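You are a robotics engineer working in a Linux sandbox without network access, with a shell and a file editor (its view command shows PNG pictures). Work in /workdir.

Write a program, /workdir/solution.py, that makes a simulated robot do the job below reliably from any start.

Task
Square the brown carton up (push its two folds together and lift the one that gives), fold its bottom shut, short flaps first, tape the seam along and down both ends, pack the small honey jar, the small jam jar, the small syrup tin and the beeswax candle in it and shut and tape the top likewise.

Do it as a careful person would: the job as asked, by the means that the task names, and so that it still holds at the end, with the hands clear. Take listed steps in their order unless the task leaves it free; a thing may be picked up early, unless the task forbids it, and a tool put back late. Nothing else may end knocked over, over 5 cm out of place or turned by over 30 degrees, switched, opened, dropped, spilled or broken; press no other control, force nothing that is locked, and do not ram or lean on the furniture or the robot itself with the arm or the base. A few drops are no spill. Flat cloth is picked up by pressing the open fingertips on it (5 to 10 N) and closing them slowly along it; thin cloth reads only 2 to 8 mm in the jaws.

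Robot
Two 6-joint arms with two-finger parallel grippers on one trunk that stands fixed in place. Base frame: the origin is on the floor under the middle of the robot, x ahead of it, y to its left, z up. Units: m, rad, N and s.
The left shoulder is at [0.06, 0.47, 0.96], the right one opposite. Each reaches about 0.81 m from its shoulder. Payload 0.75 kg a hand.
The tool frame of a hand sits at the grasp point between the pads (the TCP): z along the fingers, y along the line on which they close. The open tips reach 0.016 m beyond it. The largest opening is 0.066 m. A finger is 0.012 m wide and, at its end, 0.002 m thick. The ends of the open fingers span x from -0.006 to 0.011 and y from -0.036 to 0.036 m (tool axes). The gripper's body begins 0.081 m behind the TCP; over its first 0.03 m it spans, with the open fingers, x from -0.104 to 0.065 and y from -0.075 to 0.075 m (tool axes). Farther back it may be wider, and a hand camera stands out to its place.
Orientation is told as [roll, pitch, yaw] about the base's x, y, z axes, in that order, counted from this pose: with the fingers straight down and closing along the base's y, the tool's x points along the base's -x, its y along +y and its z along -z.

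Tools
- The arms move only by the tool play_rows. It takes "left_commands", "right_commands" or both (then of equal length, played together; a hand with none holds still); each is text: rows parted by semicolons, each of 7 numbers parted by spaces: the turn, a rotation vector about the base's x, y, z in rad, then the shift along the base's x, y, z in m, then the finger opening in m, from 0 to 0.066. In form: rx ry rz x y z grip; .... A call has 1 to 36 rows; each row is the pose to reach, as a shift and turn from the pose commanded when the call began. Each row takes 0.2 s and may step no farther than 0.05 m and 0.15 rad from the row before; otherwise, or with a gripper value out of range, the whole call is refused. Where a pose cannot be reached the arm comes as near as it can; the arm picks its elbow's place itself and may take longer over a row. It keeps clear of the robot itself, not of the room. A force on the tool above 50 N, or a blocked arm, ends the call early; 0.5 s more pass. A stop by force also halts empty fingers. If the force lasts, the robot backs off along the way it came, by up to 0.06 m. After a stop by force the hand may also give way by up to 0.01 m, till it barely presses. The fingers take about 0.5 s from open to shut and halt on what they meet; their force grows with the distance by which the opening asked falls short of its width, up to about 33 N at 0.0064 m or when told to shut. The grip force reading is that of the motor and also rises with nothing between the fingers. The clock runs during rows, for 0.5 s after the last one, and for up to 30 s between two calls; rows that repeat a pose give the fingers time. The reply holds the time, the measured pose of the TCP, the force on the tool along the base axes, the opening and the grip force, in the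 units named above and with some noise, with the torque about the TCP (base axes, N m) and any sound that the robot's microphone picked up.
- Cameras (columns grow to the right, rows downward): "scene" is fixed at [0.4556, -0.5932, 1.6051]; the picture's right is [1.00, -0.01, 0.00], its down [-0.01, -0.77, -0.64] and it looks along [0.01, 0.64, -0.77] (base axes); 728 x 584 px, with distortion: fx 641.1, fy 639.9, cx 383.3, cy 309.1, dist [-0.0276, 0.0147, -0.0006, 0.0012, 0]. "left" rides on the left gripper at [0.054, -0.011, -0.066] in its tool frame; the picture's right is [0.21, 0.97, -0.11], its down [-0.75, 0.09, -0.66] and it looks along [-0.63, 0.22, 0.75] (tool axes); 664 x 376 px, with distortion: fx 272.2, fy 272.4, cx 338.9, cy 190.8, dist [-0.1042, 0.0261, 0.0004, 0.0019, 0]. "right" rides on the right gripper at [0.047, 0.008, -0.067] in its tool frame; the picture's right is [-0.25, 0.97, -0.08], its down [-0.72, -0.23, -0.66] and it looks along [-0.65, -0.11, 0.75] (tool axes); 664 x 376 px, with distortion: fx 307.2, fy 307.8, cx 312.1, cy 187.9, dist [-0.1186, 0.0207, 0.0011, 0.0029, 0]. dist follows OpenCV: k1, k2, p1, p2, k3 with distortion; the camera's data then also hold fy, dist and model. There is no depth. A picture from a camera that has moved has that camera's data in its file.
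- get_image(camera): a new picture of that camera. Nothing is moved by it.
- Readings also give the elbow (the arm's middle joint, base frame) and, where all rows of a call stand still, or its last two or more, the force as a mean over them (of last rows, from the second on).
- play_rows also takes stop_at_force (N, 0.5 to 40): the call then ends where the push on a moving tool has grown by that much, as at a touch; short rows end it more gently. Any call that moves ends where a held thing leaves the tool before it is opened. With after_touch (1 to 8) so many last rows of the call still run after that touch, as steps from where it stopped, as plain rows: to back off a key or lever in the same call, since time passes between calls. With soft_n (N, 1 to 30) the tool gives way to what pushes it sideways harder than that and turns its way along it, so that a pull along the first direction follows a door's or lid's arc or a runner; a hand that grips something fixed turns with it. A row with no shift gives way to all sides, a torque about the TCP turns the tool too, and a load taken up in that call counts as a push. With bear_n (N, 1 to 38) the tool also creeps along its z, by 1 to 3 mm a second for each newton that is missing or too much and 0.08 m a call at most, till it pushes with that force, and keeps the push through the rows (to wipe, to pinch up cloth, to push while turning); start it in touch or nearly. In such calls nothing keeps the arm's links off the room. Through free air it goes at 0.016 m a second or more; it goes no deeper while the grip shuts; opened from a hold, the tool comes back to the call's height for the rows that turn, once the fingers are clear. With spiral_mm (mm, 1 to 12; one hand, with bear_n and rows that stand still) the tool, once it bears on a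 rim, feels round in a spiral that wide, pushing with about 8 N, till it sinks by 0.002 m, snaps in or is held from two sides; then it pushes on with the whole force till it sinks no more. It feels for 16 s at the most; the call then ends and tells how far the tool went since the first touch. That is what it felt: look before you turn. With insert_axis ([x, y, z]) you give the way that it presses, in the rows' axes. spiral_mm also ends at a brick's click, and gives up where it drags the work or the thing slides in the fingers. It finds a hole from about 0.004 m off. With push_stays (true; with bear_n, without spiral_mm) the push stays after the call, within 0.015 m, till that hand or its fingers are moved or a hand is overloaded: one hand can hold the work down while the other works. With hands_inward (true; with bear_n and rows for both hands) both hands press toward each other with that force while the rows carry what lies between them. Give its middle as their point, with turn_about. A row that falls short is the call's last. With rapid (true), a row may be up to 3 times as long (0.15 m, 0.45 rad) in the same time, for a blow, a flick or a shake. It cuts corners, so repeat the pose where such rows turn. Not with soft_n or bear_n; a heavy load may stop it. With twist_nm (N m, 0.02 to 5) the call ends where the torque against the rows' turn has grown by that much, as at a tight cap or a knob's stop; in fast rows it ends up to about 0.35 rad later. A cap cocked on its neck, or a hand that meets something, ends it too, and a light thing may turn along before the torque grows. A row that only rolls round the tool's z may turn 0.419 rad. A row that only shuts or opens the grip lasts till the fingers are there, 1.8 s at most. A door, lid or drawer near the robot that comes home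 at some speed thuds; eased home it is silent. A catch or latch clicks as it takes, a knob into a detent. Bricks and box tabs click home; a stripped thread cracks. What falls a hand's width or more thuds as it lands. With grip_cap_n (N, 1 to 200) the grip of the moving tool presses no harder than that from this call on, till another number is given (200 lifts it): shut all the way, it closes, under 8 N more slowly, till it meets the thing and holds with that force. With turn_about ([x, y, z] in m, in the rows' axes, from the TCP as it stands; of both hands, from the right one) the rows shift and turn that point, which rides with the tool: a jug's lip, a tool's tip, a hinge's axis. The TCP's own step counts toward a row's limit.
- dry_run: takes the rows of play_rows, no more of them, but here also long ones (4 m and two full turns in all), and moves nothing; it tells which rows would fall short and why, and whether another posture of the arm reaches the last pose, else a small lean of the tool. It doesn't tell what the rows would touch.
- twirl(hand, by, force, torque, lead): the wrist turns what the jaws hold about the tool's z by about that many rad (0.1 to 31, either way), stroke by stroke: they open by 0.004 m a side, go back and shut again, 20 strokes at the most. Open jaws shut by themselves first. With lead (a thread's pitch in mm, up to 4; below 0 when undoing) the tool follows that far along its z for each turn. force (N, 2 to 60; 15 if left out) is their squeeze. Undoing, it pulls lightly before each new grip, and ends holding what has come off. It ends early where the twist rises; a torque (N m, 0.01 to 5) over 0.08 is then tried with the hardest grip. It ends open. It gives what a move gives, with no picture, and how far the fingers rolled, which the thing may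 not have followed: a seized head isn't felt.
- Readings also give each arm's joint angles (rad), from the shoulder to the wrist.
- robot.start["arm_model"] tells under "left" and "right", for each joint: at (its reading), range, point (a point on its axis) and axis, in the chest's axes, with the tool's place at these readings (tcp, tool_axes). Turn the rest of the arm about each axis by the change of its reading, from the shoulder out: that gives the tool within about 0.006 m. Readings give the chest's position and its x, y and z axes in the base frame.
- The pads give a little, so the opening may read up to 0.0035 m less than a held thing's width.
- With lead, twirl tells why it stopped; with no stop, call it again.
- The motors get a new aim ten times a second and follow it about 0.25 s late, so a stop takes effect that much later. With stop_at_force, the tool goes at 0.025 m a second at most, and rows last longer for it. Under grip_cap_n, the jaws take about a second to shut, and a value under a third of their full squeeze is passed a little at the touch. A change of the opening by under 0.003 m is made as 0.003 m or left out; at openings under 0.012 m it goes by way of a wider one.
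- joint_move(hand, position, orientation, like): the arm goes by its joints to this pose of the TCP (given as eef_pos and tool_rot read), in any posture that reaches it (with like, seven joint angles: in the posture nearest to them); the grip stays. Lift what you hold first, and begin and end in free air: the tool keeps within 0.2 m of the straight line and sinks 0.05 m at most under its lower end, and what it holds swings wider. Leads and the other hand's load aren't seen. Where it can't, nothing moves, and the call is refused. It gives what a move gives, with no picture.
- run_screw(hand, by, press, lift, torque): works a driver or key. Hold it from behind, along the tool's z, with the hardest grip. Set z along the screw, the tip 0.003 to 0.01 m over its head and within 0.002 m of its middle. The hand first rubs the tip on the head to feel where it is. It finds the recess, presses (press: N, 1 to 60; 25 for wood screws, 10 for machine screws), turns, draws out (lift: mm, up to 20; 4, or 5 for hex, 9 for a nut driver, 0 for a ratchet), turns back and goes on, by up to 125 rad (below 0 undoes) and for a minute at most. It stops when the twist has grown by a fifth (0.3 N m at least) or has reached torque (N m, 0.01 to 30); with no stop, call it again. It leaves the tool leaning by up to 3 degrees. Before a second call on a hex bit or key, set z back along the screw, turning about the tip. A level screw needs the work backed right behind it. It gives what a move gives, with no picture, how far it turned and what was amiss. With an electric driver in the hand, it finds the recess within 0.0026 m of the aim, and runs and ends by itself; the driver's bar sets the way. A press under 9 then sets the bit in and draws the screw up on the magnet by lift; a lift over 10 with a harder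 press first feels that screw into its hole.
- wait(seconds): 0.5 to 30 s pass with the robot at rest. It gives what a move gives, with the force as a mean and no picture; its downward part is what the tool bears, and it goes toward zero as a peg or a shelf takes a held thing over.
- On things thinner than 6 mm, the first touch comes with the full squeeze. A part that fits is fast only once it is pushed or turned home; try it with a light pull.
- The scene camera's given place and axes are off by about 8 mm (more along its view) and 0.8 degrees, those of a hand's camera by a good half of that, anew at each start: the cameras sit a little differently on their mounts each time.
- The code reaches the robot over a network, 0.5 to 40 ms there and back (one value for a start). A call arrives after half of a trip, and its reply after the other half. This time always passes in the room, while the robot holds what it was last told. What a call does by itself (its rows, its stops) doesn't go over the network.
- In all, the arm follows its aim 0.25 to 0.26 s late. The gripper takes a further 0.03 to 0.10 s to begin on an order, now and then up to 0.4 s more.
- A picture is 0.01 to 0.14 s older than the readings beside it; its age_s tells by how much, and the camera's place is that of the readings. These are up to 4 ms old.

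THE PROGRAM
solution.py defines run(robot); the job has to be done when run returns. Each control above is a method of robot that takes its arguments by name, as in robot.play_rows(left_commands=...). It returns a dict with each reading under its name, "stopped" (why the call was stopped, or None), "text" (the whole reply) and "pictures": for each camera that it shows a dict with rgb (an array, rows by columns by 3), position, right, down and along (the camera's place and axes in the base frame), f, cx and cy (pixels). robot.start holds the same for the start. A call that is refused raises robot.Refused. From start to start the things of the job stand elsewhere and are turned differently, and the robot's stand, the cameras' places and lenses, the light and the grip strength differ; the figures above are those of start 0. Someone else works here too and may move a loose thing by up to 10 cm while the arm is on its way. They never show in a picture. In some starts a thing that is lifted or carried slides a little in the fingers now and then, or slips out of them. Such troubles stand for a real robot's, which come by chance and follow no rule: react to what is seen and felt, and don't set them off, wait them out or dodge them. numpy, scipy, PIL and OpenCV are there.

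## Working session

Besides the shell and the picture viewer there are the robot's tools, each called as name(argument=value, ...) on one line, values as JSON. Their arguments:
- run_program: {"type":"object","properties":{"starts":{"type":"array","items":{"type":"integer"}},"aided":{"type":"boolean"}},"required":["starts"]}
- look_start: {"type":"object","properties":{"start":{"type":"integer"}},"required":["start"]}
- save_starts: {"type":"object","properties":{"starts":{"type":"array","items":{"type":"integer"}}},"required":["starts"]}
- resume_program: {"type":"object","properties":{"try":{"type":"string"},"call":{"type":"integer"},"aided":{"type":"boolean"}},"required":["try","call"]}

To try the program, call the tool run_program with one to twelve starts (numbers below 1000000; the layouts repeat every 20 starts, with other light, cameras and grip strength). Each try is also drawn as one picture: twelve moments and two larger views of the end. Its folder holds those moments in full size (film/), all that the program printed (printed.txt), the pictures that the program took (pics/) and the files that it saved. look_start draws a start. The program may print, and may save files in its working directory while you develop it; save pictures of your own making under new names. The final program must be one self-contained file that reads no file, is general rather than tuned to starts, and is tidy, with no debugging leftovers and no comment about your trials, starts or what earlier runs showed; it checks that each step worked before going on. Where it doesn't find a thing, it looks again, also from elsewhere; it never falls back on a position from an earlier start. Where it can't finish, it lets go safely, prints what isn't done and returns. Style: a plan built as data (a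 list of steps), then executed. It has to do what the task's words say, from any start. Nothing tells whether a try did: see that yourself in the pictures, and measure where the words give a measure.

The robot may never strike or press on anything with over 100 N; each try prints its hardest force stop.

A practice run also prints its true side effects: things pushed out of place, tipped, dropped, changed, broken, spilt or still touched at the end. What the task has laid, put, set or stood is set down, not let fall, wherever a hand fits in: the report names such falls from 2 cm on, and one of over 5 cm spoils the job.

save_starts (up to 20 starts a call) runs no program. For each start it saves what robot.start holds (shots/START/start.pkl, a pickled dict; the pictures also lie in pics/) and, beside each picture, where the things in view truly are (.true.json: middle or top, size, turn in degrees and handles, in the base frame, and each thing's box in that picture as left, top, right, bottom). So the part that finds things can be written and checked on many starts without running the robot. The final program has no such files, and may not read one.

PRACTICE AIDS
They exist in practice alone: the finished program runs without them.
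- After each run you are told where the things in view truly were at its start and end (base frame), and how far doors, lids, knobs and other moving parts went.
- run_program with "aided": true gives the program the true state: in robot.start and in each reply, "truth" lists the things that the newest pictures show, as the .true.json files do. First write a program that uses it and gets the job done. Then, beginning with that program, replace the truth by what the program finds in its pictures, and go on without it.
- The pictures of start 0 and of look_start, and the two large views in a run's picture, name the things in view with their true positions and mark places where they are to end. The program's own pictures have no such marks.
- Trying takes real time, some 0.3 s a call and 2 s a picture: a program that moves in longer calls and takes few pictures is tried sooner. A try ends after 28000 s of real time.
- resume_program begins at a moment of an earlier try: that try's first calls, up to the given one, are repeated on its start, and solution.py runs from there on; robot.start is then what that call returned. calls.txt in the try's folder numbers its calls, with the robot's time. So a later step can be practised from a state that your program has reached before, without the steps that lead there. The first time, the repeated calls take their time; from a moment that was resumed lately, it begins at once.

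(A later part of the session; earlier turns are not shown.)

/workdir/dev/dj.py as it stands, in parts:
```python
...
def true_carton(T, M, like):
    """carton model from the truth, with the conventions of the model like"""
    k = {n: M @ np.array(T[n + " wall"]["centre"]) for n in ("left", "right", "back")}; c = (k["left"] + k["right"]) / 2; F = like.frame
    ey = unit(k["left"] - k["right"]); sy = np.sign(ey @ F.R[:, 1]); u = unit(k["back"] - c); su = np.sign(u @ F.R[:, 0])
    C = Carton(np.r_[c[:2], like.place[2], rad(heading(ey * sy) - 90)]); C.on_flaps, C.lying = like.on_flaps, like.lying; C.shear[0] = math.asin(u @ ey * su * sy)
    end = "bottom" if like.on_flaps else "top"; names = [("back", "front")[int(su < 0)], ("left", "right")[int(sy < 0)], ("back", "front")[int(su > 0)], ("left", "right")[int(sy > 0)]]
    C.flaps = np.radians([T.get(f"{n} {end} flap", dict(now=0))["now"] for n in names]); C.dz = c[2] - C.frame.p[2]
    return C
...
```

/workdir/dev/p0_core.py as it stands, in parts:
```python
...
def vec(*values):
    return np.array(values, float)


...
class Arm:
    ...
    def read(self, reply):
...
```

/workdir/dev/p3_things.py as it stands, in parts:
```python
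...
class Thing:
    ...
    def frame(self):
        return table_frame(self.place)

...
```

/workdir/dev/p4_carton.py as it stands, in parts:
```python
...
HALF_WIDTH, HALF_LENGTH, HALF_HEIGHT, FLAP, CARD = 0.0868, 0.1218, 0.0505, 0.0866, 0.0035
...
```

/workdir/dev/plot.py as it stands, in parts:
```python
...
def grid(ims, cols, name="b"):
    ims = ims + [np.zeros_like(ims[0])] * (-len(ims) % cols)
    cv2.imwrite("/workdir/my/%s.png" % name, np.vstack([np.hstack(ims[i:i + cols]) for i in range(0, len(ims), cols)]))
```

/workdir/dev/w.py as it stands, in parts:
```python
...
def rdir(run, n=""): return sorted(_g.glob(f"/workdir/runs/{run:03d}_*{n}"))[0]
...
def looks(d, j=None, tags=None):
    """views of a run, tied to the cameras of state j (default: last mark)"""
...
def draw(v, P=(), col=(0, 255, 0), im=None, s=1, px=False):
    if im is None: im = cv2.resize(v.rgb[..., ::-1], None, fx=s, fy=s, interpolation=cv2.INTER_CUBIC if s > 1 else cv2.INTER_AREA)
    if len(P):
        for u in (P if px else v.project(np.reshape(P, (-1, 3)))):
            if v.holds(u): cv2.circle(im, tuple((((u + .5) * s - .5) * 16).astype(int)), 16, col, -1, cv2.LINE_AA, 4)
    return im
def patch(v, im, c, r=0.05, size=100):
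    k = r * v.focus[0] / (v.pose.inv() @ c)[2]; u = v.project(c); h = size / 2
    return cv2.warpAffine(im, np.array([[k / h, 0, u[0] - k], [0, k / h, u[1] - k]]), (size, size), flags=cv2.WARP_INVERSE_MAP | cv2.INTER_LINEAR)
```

```bash
cd /workdir/dev; cat p0_core.py p5_robot.py
```

```text
import collections
import contextlib
import copy
import heapq
import itertools
import math
from functools import partial

import cv2
import numpy as np
from scipy.optimize import least_squares
from scipy.spatial.transform import Rotation

X, Y, Z = np.eye(3)
DOWN = np.diag([-1.0, 1.0, -1.0])
HANDS = ("left", "right")
rad, deg = math.radians, math.degrees


class Trouble(Exception):
    """A step did not do what it should."""


# ---------------------------------------------------------------- geometry

def vec(*values):
    return np.array(values, float)


def norm(v):
    return float(np.linalg.norm(v))


def unit(v):
    return np.asarray(v, float) / norm(v)


def wrap(angle):
    return (angle + np.pi) % (2 * np.pi) - np.pi


def rotv(v):
    return cv2.Rodrigues(np.asarray(v, float))[0]


def logr(turn):
    return Rotation.from_matrix(turn).as_rotvec()


def spin(axis, degrees):
    return rotv(axis * rad(degrees))


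def heading(v):
    return deg(math.atan2(v[1], v[0]))


def aim(azimuth, tilt, roll=0.0):
    """Tool axes: fingers tilted from straight down toward the azimuth, rolled about themselves."""
    return spin(Z, azimuth) @ spin(-Y, tilt) @ DOWN @ spin(Z, roll)


class Pose:
    """A rigid frame."""

    def __init__(self, p=(0, 0, 0), R=np.eye(3)):
        self.p, self.R = np.array(p, float), R

    def __matmul__(self, other):
        if isinstance(other, Pose):
            return Pose(self.p + self.R @ other.p, self.R @ other.R)
        return self.p + np.asarray(other, float) @ self.R.T

    def __add__(self, shift):
        return Pose(self.p + shift, self.R)

    def inv(self):
        return Pose(-self.p @ self.R, self.R.T)

    def blend(self, other, share):
        return Pose(self.p + share * (other.p - self.p), rotv(share * logr(other.R @ self.R.T)) @ self.R)


# ---------------------------------------------------------------- arms

UPPER_ARM, FOREARM, WRIST_TO_TCP, CRANK = 0.30585, 0.3, 0.1998, 0.19595
JOINT_LOW = vec(-3.0, -1.75, 0.33, -3.0, -1.80, -3.02)
JOINT_HIGH = vec(3.0, 1.20, 3.05, 3.0, 2.17, 3.02)
JOINT_PACE = vec(0.07, 0.07, 0.08, 0.11, 0.11, 0.13)
JOINT_SWEEP = vec(0.6, 0.6, 0.45, 0.2, 0.22, 0.12)
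RELAXED = vec(0, 0, 1.6, 0, 1.2, 0)
JOINT_SAG = vec(0, 0.041, 0.025, 0.08, 0.03, 0)
JOINT_DRAG = vec(0.003, 0.007, 0.009, 0.0027, 0.0045, 0.0036)
JOINT_DRAG_BY_LEVER = vec(0, 0.023, 0, 0, 0, 0)
JOINT_STIFFNESS = vec(200, 265, 227, 30, 60, 20)
LEAST_BEND = 0.16
OPEN = 0.066
TIP = Pose((0.0025, 0, 0.016))


class Arm:
    """One arm. Its poses are those of the point between the fingertips, as they truly lie."""

    def __init__(self, name, start):
        self.name = name
        self.side = 1 if name == "left" else -1
        self.shoulder = vec(0.06, 0.47 * self.side, 0.96)
        self.errors = np.zeros(12)
        self.load = (0.0, np.zeros(3))
        self.bulk = np.zeros((0, 4))
        self.read(start)
        self.hold_here()
        self.grip = min(self.width, OPEN) if start[name + "_gripper_force"] < 4 else 0.0

    def read(self, reply):
        name = self.name
        self.reading = Pose(reply[name + "_eef_pos"],
                            Rotation.from_euler("xyz", reply[name + "_tool_rot"]).as_matrix() @ DOWN)
        near = np.array(reply[name + "_joint angles"])[[0, 1, 3, 4, 5, 6]]
        near[[0, 3, 5]] *= -self.side
        self.q = self.solve(self.reading, near) if abs(near[4]) > 0.3 and near[2] > 0.6 else near
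        self.force = np.array(reply[name + "_contact_force"])
        self.width = reply[name + "_grip_width"]

    def hold_here(self):
        """After a stop the robot holds the arm by an aim of its own, which is only roughly known till the next swing."""
        self.q_sent, self.lead, self.adrift = self.q, np.zeros(6), True
        self.sent = self.command(self.q)

    def levers(self, q, point):
        """The arm of a weight at this point of the tool about each joint."""
        height = (self.chain(q) @ point)[2]
        return np.array([height - (self.chain(q + d) @ point)[2] for d in np.eye(6) * 1e-5]) / 1e-5

    def command(self, q):
        """Takes q as the next aim; returns the pose to ask for, ahead of the joints' friction and sag."""
        self.lead = np.clip(self.lead + (q - self.q_sent) / 0.0015, -1, 1)
        self.q_sent = q
        own = self.levers(q, vec(0, 0, -0.11))
        sag = JOINT_SAG * own + self.load[0] * self.levers(q, self.load[1]) / JOINT_STIFFNESS
        return self.chain(q - sag + self.lead * (JOINT_DRAG + JOINT_DRAG_BY_LEVER * np.abs(own)))

    def chain(self, q):
        """The TCP as the motors would read it at these joint angles."""
        waist = rotv(Z * q[0])
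        forearm = waist @ rotv(Y * (q[1] + q[2]))
        R = forearm @ rotv(Z * q[3]) @ rotv(Y * q[4]) @ rotv(Z * q[5])
        upper = waist @ vec(math.sin(q[1] + CRANK), 0, math.cos(q[1] + CRANK))
        return Pose(self.shoulder + upper * UPPER_ARM + forearm[:, 2] * FOREARM + R[:, 2] * WRIST_TO_TCP, R)

    def solve(self, tcp, near):
        wrist = tcp.p - tcp.R[:, 2] * WRIST_TO_TCP - self.shoulder
        d = min(max(norm(wrist), 0.05), UPPER_ARM + FOREARM - 1e-5)
        waist = math.atan2(wrist[1], wrist[0])
        lift = (math.atan2(norm(wrist[:2]), wrist[2]) - CRANK
                - math.acos((UPPER_ARM ** 2 + d * d - FOREARM ** 2) / (2 * UPPER_ARM * d)))
        elbow = CRANK + math.acos((d * d - UPPER_ARM ** 2 - FOREARM ** 2) / (2 * UPPER_ARM * FOREARM))
        M = (rotv(Z * waist) @ rotv(Y * (lift + elbow))).T @ tcp.R
        twist, bend = math.atan2(M[1, 2], M[0, 2]), math.acos(min(1.0, max(-1.0, M[2, 2])))
        roll = math.atan2(M[2, 1], -M[2, 0])
        if near[4] < 0:
            twist, bend, roll = wrap(twist + np.pi), -bend, wrap(roll + np.pi)
        return vec(waist, lift, elbow, twist, bend, roll)

    def place(self, q, errors=None):
        """The true fingertip pose at these joint readings."""
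        e = self.errors if errors is None else errors
        return self.chain(q + e[:6]) @ Pose(R=rotv(e[6:9])) @ TIP + e[9:12]

    def joints(self, pose, near=RELAXED):
        e = self.errors
        return self.solve((pose + -e[9:12]) @ TIP.inv() @ Pose(R=rotv(-e[6:9])), near) - e[:6]

    def pressing(self, pose, force, point=(0, 0, 0)):
        """The aim that makes the soft joints push with this force where the tool's point is stopped at the pose."""
        q = self.joints(pose, self.q_sent)
        torque = np.array([(self.place(q + d) @ point - self.place(q) @ point) @ force for d in np.eye(6) * 1e-5]) / 1e-5
        return self.place(q + torque / JOINT_STIFFNESS)

    def strain(self, q):
        """The torque that the arm's weight and its load put on the shoulder."""
        return 6.05 * math.sin(q[1] + 0.165) + 3.43 * math.sin(q[1] + q[2]) + self.load[0] * self.levers(q, self.load[1])[1]

    @property
    def pose(self):
        return self.place(self.q)

    @property
    def goal(self):
        return self.place(self.q_sent)

    @property
    def has_card(self):
        return 0.001 < self.width < 0.006


class Body:
    """Both arms, moved through lists of waypoints: poses, openings, or (pose, opening) pairs."""

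    heard = ""

    def __init__(self, robot):
        self.robot = robot
        self.left, self.right = (Arm(name, robot.start) for name in HANDS)
        self.arms = (self.left, self.right)
        self.reply = robot.start

    def move(self, paths, step=0.03, turn=0.12, by_joints=False, **options):
        """Plays the paths in step with each other; tells whether they ran to their end."""
        rows = {arm: [] for arm in paths}
        now = {arm: (arm.goal, arm.q_sent, arm.grip) for arm in paths}
        for i in range(max(map(len, paths.values()))):
            ends = {}
            for arm, path in paths.items():
                point = path[min(i, len(path) - 1)]
                if not isinstance(point, tuple):
                    point = (point, now[arm][2]) if isinstance(point, Pose) else (now[arm][0], point)
                ends[arm] = point
            count = max(math.ceil(max(norm(end.p - now[arm][0].p) / step,
                                      norm(logr(end.R @ now[arm][0].R.T)) / turn, 1) - 1e-3)
                        for arm, (end, _) in ends.items())
            for _ in range(8):
                legs = {arm: self.leg(arm, *now[arm][:2], ends[arm][0], count, by_joints) for arm in paths}
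                haste = max(self.haste(arm, [now[arm][1]] + leg) for arm, leg in legs.items())
                if haste <= 1:
                    break
                count = math.ceil(count * min(haste, 1.6))
            else:
                raise Trouble("a path passes a posture that the wrist cannot follow")
            for arm, leg in legs.items():
                rows[arm] += [(q, ends[arm][1]) for q in leg]
                now[arm] = (ends[arm][0], leg[-1], ends[arm][1])
        return self.play(rows, **options)

    @staticmethod
    def leg(arm, start, q, end, count, by_joints):
        leg = []
        last = arm.joints(end, q) if by_joints else None
        for i in range(1, count + 1):
            if by_joints:
                leg.append(q + (last - q) * i / count)
            else:
                leg.append(arm.joints(start.blend(end, i / count), leg[-1] if leg else q))
            if (np.any(leg[-1] < np.minimum(JOINT_LOW, q - 1e-3)) or np.any(leg[-1] > np.maximum(JOINT_HIGH, q + 1e-3))
                    or abs(leg[-1][4]) < min(LEAST_BEND, abs(q[4]) - 1e-3)):
                raise Trouble(f"the {arm.name} arm does not reach {end.p.round(3)} (joints {leg[-1].round(2)})")
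        return leg

    @staticmethod
    def haste(arm, leg):
        """The largest step of a leg, as a share of what one row may take."""
        poses = [arm.chain(q) for q in leg]
        return max([np.abs(np.diff(leg, axis=0) / (2 * JOINT_PACE)).max()]
                   + [max(norm(b.p - a.p) / 0.047, norm(logr(b.R @ a.R.T)) / 0.143) for a, b in zip(poses, poses[1:])])

    def play(self, rows, **options):
        arms = list(rows)
        table = [[(arm.sent, arm.grip) for arm in arms]]
        for row in zip(*rows.values()):
            last, new = table[-1], [(arm.command(q), grip) for arm, (q, grip) in zip(arms, row)]
            parts = max(math.ceil(max(norm(b.p - a.p) / 0.049, norm(logr(b.R @ a.R.T)) / 0.147, 1))
                        for (a, _), (b, _) in zip(last, new))
            table += [[(a.blend(b, (i + 1) / parts), grip) for (a, _), (b, grip) in zip(last, new)] for i in range(parts)]
        for first in range(1, len(table), 36):
            commands = {}
            for arm, path in zip(arms, zip(*table[first:first + 36])):
                commands[arm.name + "_commands"] = "; ".join(
                    " ".join(f"{n:.5f}" for n in (*logr(pose.R @ arm.sent.R.T), *(pose.p - arm.sent.p), grip))
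                    for pose, grip in path)
                arm.sent, arm.grip = path[-1]
            self.take(self.robot.play_rows(**commands, **options))
            if self.reply["stopped"]:
                return False
        return True

    def swing(self, arm, pose, near=RELAXED):
        """Goes by the joints, also into another posture of the wrist."""
        q = arm.joints(pose, near)
        arm.sent, arm.adrift = arm.command(q), False
        like = np.insert(q * vec(-arm.side, 1, 1, -arm.side, 1, -arm.side), 2, 0)
        self.take(self.robot.joint_move(hand=arm.name, position=arm.sent.p.tolist(), like=like.tolist(),
                                        orientation=Rotation.from_matrix(arm.sent.R @ DOWN).as_euler("xyz").tolist()))

    def take(self, reply):
        self.reply = reply
        self.heard += "".join(line for line in reply["text"].splitlines() if line.startswith("heard"))
        for arm in self.arms:
            arm.read(reply)
            if reply["stopped"]:
                arm.hold_here()

    def settle(self, targets, tolerance=0.002, tries=3):
        """Trims the commands till the soft arms truly stand at their targets."""
        for _ in range(tries):
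            paths = {}
            for arm, target in targets.items():
                shift, turn = target.p - arm.pose.p, logr(target.R @ arm.pose.R.T)
                if norm(shift) > 0.04:
                    raise Trouble(f"the {arm.name} hand is held up")
                if norm(shift) > tolerance or norm(turn) > 12 * tolerance:
                    paths[arm] = [Pose(arm.goal.p + 0.9 * shift, rotv(0.8 * turn) @ arm.goal.R)]
            if not paths:
                return
            self.move(paths)



# ---------------------------------------------------------------- keeping clear

FINGER_BALLS = vec((0, 0, -0.005, 0.005), (0, 0.003, -0.025, 0.011), (0, 0.006, -0.05, 0.016), (0, 0.008, -0.075, 0.022))
RAIL_BALLS = vec((0.016, 0.062, -0.11, 0.016), (-0.016, 0.062, -0.11, 0.016), (0, 0.03, -0.115, 0.03))
BODY_BALLS = vec((-0.088, 0, -0.131, 0.03), (-0.05, 0, -0.145, 0.022), (0.05, 0, -0.093, 0.021),
                 (0, 0, -0.135, 0.036), (0, 0, -0.18, 0.036), (0, 0, -0.216, 0.036))
STAND = Solid(Pose((0, 0, 0.4)), (0.18, 0.62, 0.435))


def carried(balls, pose):
    return np.column_stack([pose @ balls[:, :3], balls[:, 3]])


def hand_balls(pose, opening):
    """The hand as rows of (x, y, z, radius)."""
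    half = np.vstack([FINGER_BALLS + (0, opening / 2, 0, 0), RAIL_BALLS])
    return carried(np.vstack([half, half * (1, -1, 1, 1), BODY_BALLS]), pose)


def arm_balls(arm, q, opening):
    """The hand, what it holds, and the links."""
    pose = arm.place(q)
    wrist = pose @ vec(0, 0, -0.216)
    elbow = arm.shoulder + rotv(Z * q[0]) @ vec(math.sin(q[1] + CRANK), 0, math.cos(q[1] + CRANK)) * UPPER_ARM
    links = np.column_stack([stroke(wrist, elbow, 7)[1:], np.full(6, 0.034)])
    return np.vstack([hand_balls(pose, opening), carried(arm.bulk, pose), links])


def gaps(balls, solids):
    """How near the balls come to each solid."""
    return np.array([np.min(solid.distance(balls[:, :3]) - balls[:, 3]) for solid in solids])


def gap(balls, solids):
    return gaps(balls, solids).min(initial=1.0)


class Balls:
    """Balls as an obstacle."""

    def __init__(self, balls):
        self.balls = balls

    def distance(self, points):
        return np.min(np.linalg.norm(points[:, None] - self.balls[:, :3], axis=-1) - self.balls[:, 3], axis=1)


def ease(arm, pose, near=RELAXED):
    """How far the joints stay from their ends, and the wrist from straight, at this pose; below 0 it is out of reach."""
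    q = arm.joints(pose, near)
    return min(np.min(q - JOINT_LOW), np.min(JOINT_HIGH - q), q[4] * np.sign(near[4]) - LEAST_BEND - 0.04)


def route(arm, end, opening, solids, margin=0.02, dodges=()):
    """Postures that lead the arm from its aim to the end posture by straight ways of the joints, clear of the solids."""
    start = arm.q_sent
    needed = np.minimum.reduce([gaps(arm_balls(arm, q, opening), solids) - 0.004 for q in (start, end)] + [np.full(len(solids), margin)])
    stops = []
    for q in (start, end):
        pose = arm.place(q)
        inward = unit((arm.shoulder - pose.p) * (1, 1, 0))
        for shift in (pose.R[:, 2] * -0.05, Z * 0.04, Z * 0.1 + inward * 0.02, Z * 0.18 + inward * 0.06, Z * 0.1 + inward * 0.12,
                      Z * 0.26 + inward * 0.12, *dodges):
            stops.append(arm.joints(pose + shift, q))
        stops += [np.r_[q[0], lift, elbow, q[3:]] for lift, elbow in ((-0.6, 2.1), (-0.4, 1.6), (-0.9, 2.0))]
    nodes = [start, end] + [q for q in stops if np.all((q > JOINT_LOW) & (q < JOINT_HIGH)) and q[4] * np.sign(start[4]) > 0.2]

    def is_clear(a, b):
        between = np.linspace(a, b, 3 + int(np.sum(np.abs(b - a) * JOINT_SWEEP) / 0.02))
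        return np.all(gaps(np.vstack([arm_balls(arm, q, opening) for q in between]), solids) >= needed)

    def length(i, j):
        return norm((nodes[i] - nodes[j]) * JOINT_SWEEP) + 0.02

    queue, reached = [(0.0, 0.0, [0])], set()
    while queue:
        _, so_far, path = heapq.heappop(queue)
        if path[-1] in reached or (len(path) > 1 and not is_clear(nodes[path[-2]], nodes[path[-1]])):
            continue
        if path[-1] == 1:
            return [nodes[i] for i in path[1:]]
        reached.add(path[-1])
        for i in set(range(len(nodes))) - reached:
            heapq.heappush(queue, (so_far + length(path[-1], i) + length(i, 1), so_far + length(path[-1], i), path + [i]))
    return None
```

```bash
cd /workdir/dev; for d in ../runs/098_*; do echo $d; grep -E '^tape|TROUBLE' $d/notes.txt | cut -c1-150; done; python3 lat2.py 98; cat lat2.py
```

```text
../runs/098_start304
tape ########################. aim 0.0045
TROUBLE tape the bottom the tape has gaps [1916]
tape ########################. aim 0.0041
TROUBLE tape the bottom the tape has gaps [1916]
tape ########################. aim 0.0038
TROUBLE tape the bottom the tape has gaps [1916]
../runs/098_start308
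tape ##.###################### aim 0.0042
TROUBLE tape the bottom the tape has gaps [1916]
tape ######################### aim 0.0039
tape ######################### aim 0.0050
../runs/098_start311
tape ######################### aim 0.0046
TROUBLE pack the jam jar the move was stopped (stopped in row 1 (right hand): the held thing left the tool; the commanded pose is now the measured one
TROUBLE tape the top the move was stopped (stopped in row 6 (right hand): the held thing left the tool; the commanded pose is now the measured one) [1
TROUBLE tape the top the right hand cannot get at the tape gun [1903, 1784, 2200, 1339, 1781]
TROUBLE tape the top the right hand cannot get at the tape gun [1903, 1784, 2200, 1339, 1781]
../runs/098_start314
TROUBLE tape the bottom the right arm does not reach [ 0.41  -0.439  0.828] (joints [ 0.14  0.03  2.47 -0.47  0.14 -2.45]) [1903, 1784, 2200, 1342, 11
TROUBLE tape the bottom the right arm does not reach [ 0.41  -0.439  0.828] (joints [ 0.14  0.03  2.47 -0.47  0.14 -2.45]) [1903, 1784, 2200, 1342, 11
TROUBLE tape the bottom the right arm does not reach [ 0.41  -0.439  0.828] (joints [ 0.14  0.03  2.47 -0.47  0.14 -2.45]) [1903, 1784, 2200, 1342, 11
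../runs/098_start315
tape ######################### aim 0.0052
TROUBLE pack the syrup tin the move was stopped (stopped in row 5 (right hand): the force on the tool passed its limit at 50 N (the readings are from 
TROUBLE take the hands clear the move was stopped (stopped in row 6 (right hand): the arm was blocked; the commanded pose is now the measured one) [20
TROUBLE take the hands clear the move was stopped (stopped in row 3 (right hand): the force on the tool passed its limit at 50 N (the readings are fro
TROUBLE take the hands clear the move was stopped (stopped in row 4 (right hand): the force on the tool passed its limit at 50 N (the readings are fro
../runs/098_start316
tape ######################### aim 0.0041
tape ######################### aim 0.0045
../runs/098_start317
tape ########################. aim 0.0035
TROUBLE tape the bottom the tape has gaps [1916]
tape ######################### aim 0.0020
tape ######################### aim 0.0038
../runs/098_start319
tape ######################### aim 0.0053
tape ########################. aim 0.0049
TROUBLE tape the top the tape has gaps [1916]
tape ######################### aim 0.0047
098_start304 wall -129 -136 over -106 -110 land (-108, 15) (-113, 11) end 122 119 wall2 130 131 z -40 3 x -5 -1 -3 -7 -2 0 -3
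098_start304 wall -129 -136 over -105 -108 land (-108, 14) (-112, 11) end 122 119 wall2 130 133 z -42 6 x -3 -2 -5 -8 -6 -3 -5
098_start304 wall -128 -136 over -105 -109 land (-107, 15) (-112, 11) end 121 119 wall2 108 108 z -40 13 x -4 -1 -2 -7 -6 2 2
098_start308 wall -132 -136 over -106 -111 land (-106, 16) (-111, 11) end 121 105 wall2 136 135 z -40 -47 x 0 3 1 -5 1 -1 0
098_start308 wall -129 -136 over -105 -107 land (-106, 14) (-108, 11) end 123 114 wall2 136 137 z -40 -46 x 0 3 -3 -6 2 -2 0
098_start308 wall -130 -136 over -107 -107 land (-106, 14) (-107, 11) end 115 116 wall2 133 135 z -39 -41 x 0 4 1 -2 0 4 2
098_start311 wall -128 -136 over -105 -108 land (-106, 20) (-103, 11) end 118 117 wall2 132 135 z -39 -48 x -4 2 6 1 2 4 2
098_start315 wall -133 -137 over -105 -106 land (-106, 11) (-106, 12) end 122 108 wall2 133 135 z -37 -47 x 0 0 -3 -7 1 -3 -6
098_start316 wall -136 -136 over -105 -112 land (-106, 18) (-112, 11) end 119 113 wall2 138 135 z -43 -44 x -2 -1 0 -7 -4 -3 -4
098_start316 wall -129 -136 over -106 -110 land (-106, 14) (-108, 12) end 117 116 wall2 134 135 z -40 -41 x -1 4 0 -1 2 4 5
098_start317 wall -135 -136 over -106 -110 land (-109, 14) (-109, 11) end 118 115 wall2 134 135 z -39 -46 x 8 10 5 1 1 -2 0
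098_start317 wall -135 -135 over -106 -109 land (-110, 14) (-112, 11) end 119 115 wall2 134 135 z -36 -47 x 7 7 3 -1 0 0 0
098_start317 wall -136 -136 over -106 -111 land (-109, 14) (-111, 11) end 117 114 wall2 133 137 z -38 -45 x 4 7 1 -1 1 2 2
098_start319 wall -135 -137 over -105 -108 land (-106, 12) (-110, 10) end 119 112 wall2 137 135 z -38 -49 x -2 1 -2 -4 -2 -1 2
098_start319 wall -131 -136 over -105 -110 land (-108, 14) (-110, 11) end 116 115 wall2 134 136 z -37 -47 x -1 3 0 -3 0 1 0
098_start319 wall -135 -136 over -107 -109 land (-107, 14) (-109, 12) end 116 112 wall2 135 136 z -40 -49 x -2 2 -2 -5 -1 1 1
import re, glob, sys
for r in sys.argv[1:]:
  for d in sorted(glob.glob("/workdir/runs/%03d_*" % int(r))):
    rows = []
    for l in open(d + "/notes.txt"):
        m = re.match(r"roll \((.*?)\).*true\((.*?)\)", l)
        if m: rows.append([eval(x) for x in m.groups()])
        if l.startswith("MARK laid") and rows:
            k = next(i for i, r in enumerate(rows) if r[0][2] > 20)
            print(d[-12:], "wall", rows[k - 1][0][1], rows[k - 1][1][1], "over", rows[k][0][1], rows[k][1][1], "land", rows[k + 1][0][1:], rows[k + 1][1][1:], "end", rows[k + 3][0][1], rows[k + 3][1][1], "wall2", rows[-3][0][1], rows[-3][1][1], "z", rows[0][1][2], rows[-2][1][2], "x", *[r[1][0] for r in rows[k - 1:k + 4] + rows[-3:-1]]); rows = []
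```

```bash
cd /workdir/dev; cat p4_carton.py
```

```text
# ---------------------------------------------------------------- the opened carton

HALF_WIDTH, HALF_LENGTH, HALF_HEIGHT, FLAP, CARD = 0.0868, 0.1218, 0.0505, 0.0866, 0.0035
SHORT_HINGE = 0.0467
LONG_FLAPS, SHORT_FLAPS = [0, 2], [1, 3]
ACROSS_SEAM = np.linspace(-0.048, 0.048, 25)
# Points round a panel, the ways along its edges and the ways out, as shares of its middle and its half sides.
PANEL_EDGES = np.stack([(X + out + along * share, along, out) for along, out in ((Y, Z), (Y, -Z), (Z, Y), (Z, -Y))
                        for share in np.linspace(-0.85, 0.85, 10 if along[1] else 5)], axis=1)


class Carton:
    """The opened carton. Its frame is at its middle, y along the seam and z toward the flaps that are worked on.

    Sides 0 to 3 face +x, +y, -x and -y. A flap's angle counts inward from upright.
    """

    def __init__(self, place):
        self.place = np.array(place, float)
        self.shear = np.zeros(1)
        self.flaps = np.zeros(4)
        self.lying = False
        self.on_flaps = True
        self.taped = False

    @property
    def frame(self):
        return table_frame(self.place) @ self.tipped(0 if self.lying else 90)

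    def tipped(self, degrees):
        """Its frame over the table when it is raised so far from lying on its near wall."""
        side, end = HALF_WIDTH * math.cos(self.shear[0]) + CARD / 2, HALF_HEIGHT + (FLAP if self.on_flaps else CARD / 2)
        return Pose(Z * (side * math.cos(rad(degrees)) + end * math.sin(rad(degrees))), spin(Y, degrees - 90))

    @property
    def skew(self):
        """How far the shear has shifted the far wall."""
        return HALF_WIDTH * vec(math.cos(self.shear[0]) - 1, math.sin(self.shear[0]), 0)

    def hinge(self, side):
        """The middle of a flap's hinge, half the hinge as a vector, and the way inward."""
        across_carton = HALF_WIDTH * vec(math.cos(self.shear[0]), math.sin(self.shear[0]), 0)
        middle, half = (across_carton, Y * HALF_LENGTH) if side in LONG_FLAPS else (Y * HALF_LENGTH, -across_carton)
        sign = 1 if side < 2 else -1
        height = HALF_HEIGHT if side in LONG_FLAPS else SHORT_HINGE
        return middle * sign + Z * height, half * sign, unit(np.cross(Z, half * sign))

    def on_flap(self, side, degrees, reach, off=0.0, along=0.0):
        """A point off the outer face of a flap at this angle, that far from its hinge."""
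        middle, half, inward = self.hinge(side)
        c, s = math.cos(rad(degrees)), math.sin(rad(degrees))
        return middle + unit(half) * along + reach * (c * Z + s * inward) + off * (s * Z - c * inward)

    def grip(self, side, degrees, end, tilt, roll=0):
        """The fingertips' pose that pinches a long flap from the left (1) or right (-1), at its very end if no short flap stands there."""
        hinge = Pose(self.hinge(side)[0], spin(Y, degrees * (side - 1)))
        return hinge @ Pose((0, end * (0.09 if self.flaps[2 - end] > 1 else 0.045), 0.057), aim(-90 * end, tilt, roll))

    def flap_through(self, side, point):
        """The angle of the flap whose outer face touches the point, and the point's distance from the hinge."""
        middle, _, inward = self.hinge(side)
        across_hinge, up = (point - middle) @ inward, (point - middle)[2]
        reach = math.hypot(across_hinge, up)
        return deg(math.atan2(across_hinge, up) + 0.003 / reach), reach

    def resistance(self, side, point, extra=0.0):
        """The force at this point that bends the flap from where it rests to there."""
        angle, reach = self.flap_through(side, point)
        rest = deg(self.flaps[side])
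        torque = np.interp(angle, (rest, 15 + rest + abs(rest) / 2), (0, 0.28 if side in LONG_FLAPS else 0.2)) + extra
        return (self.on_flap(side, angle, 0, -1) - self.on_flap(side, angle, 0)) * torque / reach

    def panels(self):
        """Walls, then flaps, each as its middle and two half sides in the base frame."""
        walls, flaps = [], []
        depth = HALF_HEIGHT + FLAP * self.on_flaps
        for side, angle in enumerate(self.flaps):
            middle, half, inward = self.hinge(side)
            up = Z * (middle[2] + depth - 0.004 * (self.on_flaps and side in SHORT_FLAPS)) / 2
            out = (math.cos(angle) * Z + math.sin(angle) * inward) * FLAP / 2
            walls.append((middle - up, half, up))
            flaps.append((middle + out, half - unit(half) * 0.0038, out))
        frame = self.frame
        return np.array(walls + flaps) @ frame.R.T + np.outer((1, 0, 0), frame.p)

    def solids(self):
        return [Solid(Pose(middle, np.column_stack([unit(a), unit(b), unit(np.cross(a, b))])), (norm(a), norm(b), CARD / 2))
                for middle, a, b in self.panels()]

    def edges(self):
        """Points on the edges of all panels, the ways along the edges and the ways out from them."""
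        return (PANEL_EDGES[:, None] @ self.panels()).reshape(3, -1, 3)


def edge_field(view, blur):
    """The way that edges run round each pixel, as a complex number of twice their angle; about 1 long on a clear edge."""
    colours = contrasts(view.smooth)
    slope = np.gradient(colours, axis=0) - 1j * np.gradient(colours, axis=1)
    field = np.sum(slope ** 2, axis=2) / (np.sum(np.abs(slope) ** 2, axis=2) + 0.01)
    return cv2.GaussianBlur(np.dstack([field.real, field.imag]), (0, 0), blur) @ (1, 1j) * math.hypot(1, blur * 0.7)


def edge_fit(carton, fields, shifts=np.zeros((1, 3))):
    """For each shift of the carton and each point on its edges: how clearly a view shows it, or nan where none could."""
    (points, along, _), solids, fits = carton.edges(), carton.solids(), []
    for view, field in fields.items():
        pose = view.pose
        seen = in_sight(points, pose.p, solids)
        run = (view.project(points[seen] + along[seen] * 0.01, pose) - view.project(points[seen], pose)) @ (1, 1j)
        pixels = view.project(points[seen] + shifts[:, None], pose)
        columns, rows = np.moveaxis(np.clip(pixels + 0.5, 0, view.size - 1).astype(int), -1, 0)
        fit = (field[rows, columns] * np.exp(-2j * np.angle(run))).real
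        fits.append(np.where(view.holds(pixels) & view.shows(pixels), fit.clip(0, 1), np.nan))
    return np.hstack(fits)


def search_place(carton, views, count):
    """Tries places, turns and shears so many steps round those that the carton is thought to have, and keeps the best."""
    fields, steps = {view: edge_field(view, 4) for view in views}, np.arange(-count, count + 1)
    shifts = lattice(steps * 0.01, steps * 0.01, [0]).reshape(-1, 3)
    trials = itertools.product(carton.place + np.outer(steps, (0, 0, 0, rad(4))), carton.shear + np.unique(steps // 2)[:, None] * rad(6))
    results = []
    for carton.place, carton.shear in trials:
        gains = np.nansum(edge_fit(carton, fields, shifts) - 0.2, axis=1)
        results.append((gains.max(), carton.place + np.r_[shifts[gains.argmax()], 0], carton.shear))
    _, carton.place, carton.shear = max(results, key=lambda result: result[0])


def search_flaps(carton, fields):
    """Tries each flap at all angles and keeps the best; in doubt, the one that it is thought to have."""
    for side in LONG_FLAPS + SHORT_FLAPS + LONG_FLAPS:
        expected, results = carton.flaps[side], []
        for carton.flaps[side] in np.radians(range(-40, 131, 4)):
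            surprise = min(abs(carton.flaps[side] - expected), 0.5)
            results.append((np.nansum(edge_fit(carton, fields) - 0.45) - 5 * surprise, carton.flaps[side]))
        carton.flaps[side] = max(results)[1]


def refine_carton(carton, views):
    """Fits place, shear and flap angles to the edges that lie near to where they are thought to be."""
    def misses():
        points = carton.edges()[0]
        return np.concatenate([np.sum((view.project(points[good], pose) - found) * weights, axis=1)
                               for view, pose, (good, found, weights) in zip(views, poses, matches)])

    poses = [view.pose for view in views]
    unknowns = [(values, values.copy(), spreads) for values, spreads in
                ((carton.place, vec(0.02, 0.02, 1e-5, 0.1)), (carton.shear, vec(0.1)), (carton.flaps, np.full(4, 1e-4 if carton.taped else 0.05)))]
    for reach in (0.008, 0.005, 0.003):
        points, along, out = carton.edges()
        matches = []
        for view, pose in zip(views, poses):
            found, normals, span, change = strongest_edges(view, points, along, out, reach)
            good = (change > 0.25) & view.holds(found) & in_sight(points, pose.p, carton.solids())
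            matches.append((good, found[good], (normals / (1 + span / 2)[:, None])[good]))
        adjust(unknowns, misses)


def fit_carton(carton, views, count):
    """How well the views show the edges of a copy of the carton that is fitted to them, from 0 to 1, and that copy."""
    carton, fields = copy.deepcopy(carton), {view: edge_field(view, 2) for view in views}
    search_place(carton, views, count)
    refine_carton(carton, views)
    if not carton.taped:
        search_flaps(carton, fields)
    refine_carton(carton, views)
    fit = edge_fit(carton, fields)
    return np.nansum(fit) / max(np.isfinite(fit).sum(), 150), carton


def tape_seen(carton, views):
    """For rows of points across the seam, from one end wall over the top to the other: where the views show tape, and where anything."""
    top, end = HALF_HEIGHT + CARD / 2, HALF_LENGTH + CARD / 2
    leg = stroke((0, end, top - 0.012), (0, end, top - 0.03), 3)
    points = carton.frame @ (np.vstack([leg * (1, -1, 1), stroke((0, -0.11, top), (0, 0.11, top), 19), leg])[:, None] + np.outer(ACROSS_SEAM, X))
    taped = shown = False
    for view in views:
        pixels = view.project(points)
        seen = view.holds(pixels) & view.shows(pixels) & in_sight(points, view.pose.p, carton.solids())
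        taped, shown = taped | seen & (view.tones(pixels)[..., :2].sum(axis=-1) > 0.75), shown | seen
    return taped, shown
```

```bash
cd /workdir/dev; awk '/MARK aslant/{c++} c==1' ../runs/098_start304/notes.txt | grep -v '^   ' | sed -n 1,62p | cut -c1-200
```

```text
MARK aslant call 161 t=307.8
again 2 True ta0.79/72(1,-1,1)
picked tape gun right w0.022 score 0.79 33.5
MARK gun call 172 t=340.1
easiest look 0 0
track 0.78 moved1 (1,0,0) yaw-1 sh-2/-2 fl(52,87,45,89)/(53,89,46,89)
easiest nudge (-130, 75) 0.0
sagged (8,30,96) F(-9,-3,-6) true(72,23,101) slip(5,6,-18)(18,1) carton(-1,0,0) g0
nudged L(43,25,194) e(6,-1,0) F(3,0,3) R(25,63,338) e(2,0,5) F(-10,-3,-6) kb=53 fb=46 lb=89 lw=88 rb=89
straight (8,30,96) F(-10,-3,-5) true(3,23,95) slip(3,6,1)(-2,0) carton(-1,0,0) g0
settled L(37,25,194) e(8,-1,-1) F(2,4,0) R(25,64,338) e(2,1,5) F(-10,-3,-5) kb=53 fb=46 lb=89 lw=88 rb=89
easiest astride (0, 45) 0.0
held L(0,23,56) e(-6,-19,57) F(-5,-22,31) R(24,-344,122) e(1,0,4) F(0,0,0) kb=90 fb=90 lb=90 lw=88 rb=90
MARK start call 184 t=371.4
roll (5,-131,-36) F(10,-10,-10) true(-5,-136,-40) slip(1,4,3)(-2,0) carton(1,3,0) g0
TEXT 186 heard: rip
roll (4,-130,-36) F(7,-9,-9) true(-6,-137,-43) slip(1,6,3)(-2,1) carton(1,3,0) g0
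roll (5,-129,-21) F(-1,-4,-13) true(-6,-136,-28) slip(1,5,3)(-2,1) carton(1,3,0) g0
roll (6,-129,-3) F(-1,-4,-12) true(-5,-136,-11) slip(1,6,3)(-2,1) carton(1,3,0) g0
roll (7,-106,34) F(12,-4,-4) true(-1,-110,30) slip(3,6,2)(-2,1) carton(1,-4,0) g0
TEXT 190 heard: rip
roll (6,-108,15) F(2,-2,11) true(-3,-113,11) slip(3,5,2)(-2,1) carton(1,-4,0) g0
TEXT 191 heard: rip, rip
roll (3,-44,11) F(9,-3,3) true(-7,-48,11) slip(-1,5,2)(-2,1) carton(1,-4,0) g0
easiest behind (45,) 0.0
TEXT 193 heard: rip, rip, rip, rip
roll (2,122,6) F(-7,-7,1) true(-2,119,12) slip(-3,6,0)(-2,1) carton(1,-3,0) g-0
roll (7,148,-2) F(2,3,-1) true(4,148,5) slip(0,6,1)(-1,1) carton(1,-3,0) g-0
again L(32,-10,55) e(-5,-16,59) F(-1,-6,30) R(23,316,163) e(0,0,4) F(2,2,0) kb=90 fb=90 lb=90 lw=88 rb=90
roll (6,132,-1) F(9,15,-6) true(0,129,6) slip(0,6,1)(-2,1) carton(2,-1,0) g-0
roll (6,132,-1) F(9,16,-5) true(-2,130,5) slip(0,6,2)(-3,0) carton(2,-1,0) g-0
roll (6,130,2) F(7,14,-5) true(0,132,4) slip(0,4,1)(-2,-1) carton(2,-1,0) g-0
roll (10,130,1) F(4,12,8) true(0,131,4) slip(-1,4,2)(-3,-1) carton(2,-1,0) g-0
roll (11,132,-4) F(6,16,12) true(-3,130,3) slip(-1,6,3)(-4,1) carton(2,-1,0) g-0
TEXT 202 heard: rip
roll (8,170,71) F(0,1,-10) true(-6,164,77) slip(-2,8,3)(-5,1) carton(2,0,0) g-0
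MARK laid call 203 t=427.9
TEXT 204 heard: snap
hoisted 0.0000 (610,-399,948) F(2,0,0) true(-85,-375,25) slip(-2,0,3)(-3,2) carton(409,-67,934) g0
put tape gun (-2,0,-4)
easiest look 0 0
easiest look 0 0
track 0.64 moved8 (-1,0,0) yaw-0 sh-1/-2 fl(90,90,90,90)/(90,90,90,90)
tape ########################. aim 0.0045
TROUBLE tape the bottom the tape has gaps [1916]
easiest look 0 0
easiest look 0 0
track 0.65 moved1 (0,0,0) yaw-0 sh-1/-2 fl(90,90,90,90)/(90,90,90,90)
```

```bash
cd /workdir/dev; cat w.py lm.py mont.py; ls ../runs/098_start317 ../runs/098_start317/pics | head -30; grep -n MARK ../runs/098_start317/notes.txt | cut -c1-50 | head -30
```

```text
"""offline: loads all parts + harness; looks(run_dir) rebuilds the views"""
import glob as _g, os as _o, sys
for _f in sorted(_g.glob("/workdir/dev/p[0-9]_*.py")) + ["/workdir/dev/dj.py"]: exec(compile(open(_f).read(), _f, "exec"))
sys.path.insert(0, "/workdir/dev"); from plot import grid
def rdir(run, n=""): return sorted(_g.glob(f"/workdir/runs/{run:03d}_*{n}"))[0]
class State: pass
def state(blob):
    j = object.__new__(globals().get("Job", Worker)); j.__dict__.update(loads(blob)); return j
def looks(d, j=None, tags=None):
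    """views of a run, tied to the cameras of state j (default: last mark)"""
    j = j or state(list(records(d + "/marks.pkl"))[-1]["state"]); cams = {c.name: c for c in j.cameras.values()}; out = []
    files = [f for f in sorted(_g.glob(d + "/pics/*.png"), key=lambda f: int(_o.path.basename(f).split("_")[0]))]; R = list(records(d + "/looks.pkl")); files = files[-len(R):]
    for r, f in zip(R, files):
        if r["cam"] not in cams or (tags and r["tag"] not in tags): continue
        assert r["cam"] in f
        then = state(r["state"]); c = cams[r["cam"]]
        if c.arm: a = getattr(then, c.name); keep = c.arm.reading, c.arm.q; c.arm.reading, c.arm.q = a.reading, a.q
        v = View(c, dict(r["pic"], rgb=cv2.imread(f)[..., ::-1].copy())); v.then, v.T, v.tag, v.n, v.fresh = then, r["T"], r["tag"], r["n"], r["fresh"]; out.append(v)
        if c.arm: c.arm.reading, c.arm.q = keep
    return j, out
def draw(v, P=(), col=(0, 255, 0), im=None, s=1, px=False):
    if im is None: im = cv2.resize(v.rgb[..., ::-1], None, fx=s, fy=s, interpolation=cv2.INTER_CUBIC if s > 1 else cv2.INTER_AREA)
    if len(P):
        for u in (P if px else v.project(np.reshape(P, (-1, 3)))):
            if v.holds(u): cv2.circle(im, tuple((((u + .5) * s - .5) * 16).astype(int)), 16, col, -1, cv2.LINE_AA, 4)
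    return im
def patch(v, im, c, r=0.05, size=100):
    k = r * v.focus[0] / (v.pose.inv() @ c)[2]; u = v.project(c); h = size / 2
    return cv2.warpAffine(im, np.array([[k / h, 0, u[0] - k], [0, k / h, u[1] - k]]), (size, size), flags=cv2.WARP_INVERSE_MAP | cv2.INTER_LINEAR)
"""offline job on a true layout"""
exec(open("/workdir/dev/w.py").read())
LAY = pickle.load(open("/workdir/dev/lay.pkl", "rb"))
EDGE = {0: (334, -30, 9), 1: (245, -51, -2), 2: (212, -60, -6), 3: (281, 7, 13), 4: (236, -8, 8), 5: (243, -116, -9), 6: (280, 11, 10), 7: (222, -71, -1), 8: (286, -35, -4), 9: (238, -55, -7), 14: (250, -50, 0), 16: (250, -50, 0)}
def layout(n, cls=None, robot=None):
    r = robot or State(); r.start = pickle.load(open(f"/workdir/shots/{n}/start.pkl", "rb")); j = (cls or Job)(r); T = LAY[n]; F = flat_frame(T); j.level = z = F.p[2]
    j.flat.place = np.r_[F.p, rad(heading(F.R[:, 0]))]
    for th in (*j.items, j.gun):
        t = [t for k, t in T.items() if th.name in k][0]; th.place = np.r_[t["centre"][:2], z, rad(t["yaw"])]
    t = T.get("carton leaflet", dict(centre=[0.84, 0, 0], yaw=-69) if n == 0 else dict(centre=[0.8, 0, 0], yaw=-90)); j.leaflet.place = np.r_[(np.array(t["centre"]) - spin(Z, t["yaw"] + 90) @ X * 0.103)[:2], z, rad(t["yaw"] + 90)]
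    if n in EDGE: x, y, a = EDGE[n]; j.table = Solid(Pose((x / 1e3, y / 1e3, z - 0.4), spin(Z, a)) @ Pose(X * 0.35), (0.35, 0.6, 0.4))
    else: j.table = state(list(records(rdir(53, 100 + n) + "/marks.pkl"))[-1]["state"]).table; j.table.pose.p[2] = z - 0.4
    g = lattice(np.arange(0.14, 0.92, 0.015), np.arange(-0.78, 0.78, 0.015), [z]).reshape(-1, 3); j.spots = g[(j.table.distance(g - Z * 0.1) < -0.055)]
    return j
import sys, cv2, numpy as np
out, cols, w = sys.argv[1], int(sys.argv[2]), int(sys.argv[3])
ims = []
for f in sys.argv[4:]:
    f, _, crop = f.partition(":")
    im = cv2.imread(f)
    if crop:
        a, b, c, d = map(int, crop.split(",")); im = im[b:d, a:c]
    im = cv2.resize(im, (w, int(im.shape[0] * w / im.shape[1])), interpolation=cv2.INTER_AREA if w < im.shape[1] else cv2.INTER_CUBIC)
    cv2.putText(im, f.split("/")[-1][:-4], (4, 14), 0, 0.5, (0, 255, 255), 1)
    ims.append(im)
rows = []
for i in range(0, len(ims), cols):
    r = ims[i:i + cols]; h = max(x.shape[0] for x in r)
    r = [np.pad(x, ((0, h - x.shape[0]), (0, 0), (0, 0))) for x in r] + [np.zeros((h, w, 3), np.uint8)] * (cols - len(r))
    rows.append(np.hstack(r))
cv2.imwrite("/workdir/my/" + out + ".png", np.vstack(rows))
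../runs/098_start317:
calls.txt
film
film.png
looks.pkl
marks.pkl
notes.txt
pics
printed.txt
solution.py
truth.pkl

../runs/098_start317/pics:
000_left.json
000_left.png
000_right.json
000_right.png
000_scene.json
000_scene.png
004_left.json
004_left.png
005_right.json
005_right.png
006_scene.json
006_scene.png
008_left.json
008_left.png
009_right.json
009_right.png
011_left.json
3:MARK survey call 58 t=65.4
14:MARK parked call 88 t=127.1
30:MARK square_up call 106 t=162.9
37:MARK stand_up call 112 t=179.4
53:MARK fold_first call 125 t=202.5
54:MARK across call 125 t=202.5
88:MARK fold_long call 149 t=264.6
97:MARK aslant call 158 t=284.1
100:MARK gun call 168 t=310.0
113:MARK start call 179 t=340.4
135:MARK laid call 195 t=393.4
147:MARK aslant call 216 t=443.0
150:MARK gun call 226 t=477.3
163:MARK start call 237 t=512.4
188:MARK laid call 253 t=565.4
195:MARK tape call 265 t=593.3
205:MARK across call 275 t=618.7
213:MARK turn_over call 287 t=658.5
221:MARK flare call 295 t=674.2
229:MARK pack:a:0 call 313 t=706.6
245:MARK pack:b:1 call 344 t=773.3
253:MARK pack:c:2 call 362 t=805.7
269:MARK pack:d:3 call 390 t=870.2
297:MARK fold_first:top call 417 t=937.2
298:MARK across call 417 t=937.2
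332:MARK fold_long:top call 441 t=1000.9
341:MARK aslant call 450 t=1020.5
344:MARK gun call 460 t=1046.0
357:MARK start call 472 t=1077.5
383:MARK laid call 489 t=1132.1
```

```bash
cd /workdir/dev; for s in 317 308; do awk '/MARK start/{c++} c==1' ../runs/098_start$s/notes.txt | awk '/MARK laid/{exit} {print}' | grep -E '^roll|heard' | cut -c1-100; echo; done;  awk '/MARK start/{c++} c==2' ../runs/098_start319/notes.txt | awk '/MARK laid/{exit} {print}' | grep -E '^roll|heard' | cut -c1-100 | tail -9
cat > t1.py <<'E'
exec(open("w.py").read())
ims=[]
for run,st,idx in ((98,317,0),(98,317,1),(98,308,0),(98,319,1)):
    j,V=looks(rdir(run,st),tags=["laid"])
    groups=[]
    for v in V:
        if not groups or v.n-groups[-1][0].n>30: groups.append([])
        groups[-1].append(v)
    g=groups[idx][:3]
    for v in g[:2]:
        C=true_carton(v.T,v.then.M,v.then.carton)
        c=C.frame@vec(0,v.camera.arm.side*HALF_LENGTH,0.03)
        ims.append(patch(v,draw(v),c,0.09,260)[::-1,::-1])
grid(ims,4)
E
python3 t1.py; cat plot.py
```

```text
TEXT 180 heard: rip
roll (6,-136,-35) F(8,-10,-9) true(9,-136,-39) slip(3,1,0)(2,0) carton(3,1,0) g0
roll (5,-135,-21) F(-2,-2,-11) true(7,-136,-25) slip(2,1,1)(2,1) carton(3,1,0) g0
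TEXT 182 heard: rip
roll (5,-135,-3) F(-1,-3,-11) true(8,-136,-8) slip(2,1,0)(3,1) carton(3,1,0) g0
roll (8,-106,35) F(10,-4,-5) true(10,-110,32) slip(2,2,1)(2,1) carton(3,0,0) g0
TEXT 184 heard: rip
roll (6,-109,14) F(4,-1,10) true(5,-109,11) slip(3,1,1)(2,0) carton(4,-1,0) g0
TEXT 185 heard: rip, rip
roll (2,-44,12) F(9,-2,3) true(1,-44,11) slip(1,1,1)(2,0) carton(4,-1,0) g0
TEXT 187 heard: rip, rip, rip, rip
roll (4,118,10) F(-7,-8,3) true(1,115,11) slip(0,2,2)(1,1) carton(3,-1,0) g-0
roll (7,148,-4) F(2,3,0) true(3,149,-1) slip(-1,1,1)(0,1) carton(3,-1,0) g-0
TEXT 191 heard: rip
roll (7,134,-4) F(11,14,-6) true(0,136,-5) slip(1,0,2)(0,0) carton(4,-1,0) g-0
roll (6,134,-23) F(2,5,0) true(-2,135,-25) slip(1,0,2)(-1,-1) carton(4,-1,0) g-0
roll (6,133,-45) F(1,6,1) true(0,136,-46) slip(0,1,2)(0,-1) carton(4,-1,0) g-0
roll (9,168,71) F(-1,1,-10) true(1,170,70) slip(0,0,3)(0,0) carton(4,-1,0) g-0

roll (4,-133,-37) F(9,-10,-10) true(-2,-137,-40) slip(2,5,2)(-1,-1) carton(1,3,0) g0
TEXT 177 heard: rip
roll (4,-133,-37) F(6,-10,-8) true(-1,-137,-42) slip(2,6,2)(-1,0) carton(1,3,0) g0
roll (5,-132,-22) F(0,-4,-12) true(-1,-136,-27) slip(3,6,2)(-1,-1) carton(1,3,0) g0
TEXT 179 heard: rip
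roll (6,-132,-4) F(-1,-4,-12) true(0,-136,-9) slip(2,6,2)(-1,-1) carton(1,3,0) g0
roll (8,-106,35) F(11,-3,-6) true(3,-111,29) slip(6,6,2)(0,0) carton(1,-1,0) g0
TEXT 181 heard: rip
roll (6,-106,16) F(1,0,12) true(1,-111,11) slip(5,5,2)(0,0) carton(2,-1,0) g0
TEXT 182 heard: rip, rip
roll (1,-44,12) F(8,-1,5) true(-5,-46,11) slip(1,5,2)(-1,0) carton(2,-1,0) g0
TEXT 184 heard: rip, rip, rip, rip
roll (3,121,10) F(-7,-6,4) true(1,105,10) slip(2,4,2)(-1,0) carton(-2,12,0) g-0
TEXT 186 heard: rip
roll (7,149,-4) F(1,2,0) true(4,146,-2) slip(3,3,3)(0,0) carton(0,-1,0) g-0
TEXT 188 heard: rip
roll (5,137,-8) F(9,16,-8) true(1,135,-8) slip(3,3,3)(0,-1) carton(1,-1,0) g-0
TEXT 189 heard: rip
roll (4,136,-25) F(2,7,0) true(-1,135,-25) slip(3,2,3)(0,-1) carton(1,-1,0) g-0
TEXT 190 heard: rip
roll (5,136,-46) F(1,7,0) true(0,136,-47) slip(2,2,3)(-1,-1) carton(1,-1,0) g-0
TEXT 191 heard: snap
roll (10,169,71) F(3,4,-8) true(4,167,71) slip(2,5,3)(-1,-1) carton(1,-1,0) g-0

roll (3,-43,12) F(9,-3,0) true(-3,-45,11) slip(0,0,2)(-1,1) carton(0,-1,0) g0
TEXT 420 heard: rip, rip, rip, rip
roll (4,116,12) F(-6,-6,5) true(0,115,12) slip(0,0,1)(-2,1) carton(0,-1,0) g-0
roll (8,148,-4) F(2,2,-1) true(3,147,-3) slip(0,-1,1)(-2,1) carton(0,-1,0) g-0
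TEXT 424 heard: rip
roll (5,134,-8) F(10,14,-10) true(0,137,-11) slip(0,-2,1)(-2,-1) carton(0,-1,0) g-0
roll (6,134,-24) F(-7,-4,1) true(1,136,-25) slip(0,-1,1)(-2,0) carton(0,-1,0) g-0
roll (6,134,-44) F(-10,-6,3) true(0,137,-47) slip(0,-2,1)(-2,-1) carton(0,-1,0) g-0
roll (7,169,68) F(0,0,-12) true(2,173,66) slip(0,-2,2)(-1,-1) carton(0,-1,0) g-0
import numpy as np, cv2
def scatter(series, title="", w=400, h=280, lines=False):
    im = np.full((h, w, 3), 255, np.uint8); A = np.vstack([np.column_stack(s) for s in series]); lo, hi = A.min(0), A.max(0); hi = np.maximum(hi, lo + 1e-9)
    f = lambda x, y: (int(10 + (x - lo[0]) / (hi[0] - lo[0]) * (w - 20)), int(h - 10 - (y - lo[1]) / (hi[1] - lo[1]) * (h - 40)))
    cv2.line(im, f(lo[0], 0), f(hi[0], 0), (200,) * 3); cv2.line(im, f(0, lo[1]), f(0, hi[1]), (200,) * 3)
    for s, c in zip(series, [(200, 0, 0), (0, 0, 220), (0, 150, 0), (0, 150, 220), (200, 0, 200), (0, 0, 0)]):
        P = [f(x, y) for x, y in zip(*s)]
        for p in P: cv2.circle(im, p, 2, c, -1)
        if lines: cv2.polylines(im, [np.array(P)], False, c)
    cv2.putText(im, "%s x[%.3g,%.3g] y[%.3g,%.3g]" % (title, lo[0], hi[0], lo[1], hi[1]), (4, 14), 0, 0.42, (0, 0, 0)); cv2.rectangle(im, (0, 0), (w - 1, h - 1), (0, 0, 0))
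    return im
def grid(ims, cols, name="b"):
    ims = ims + [np.zeros_like(ims[0])] * (-len(ims) % cols)
    cv2.imwrite("/workdir/my/%s.png" % name, np.vstack([np.hstack(ims[i:i + cols]) for i in range(0, len(ims), cols)]))
```

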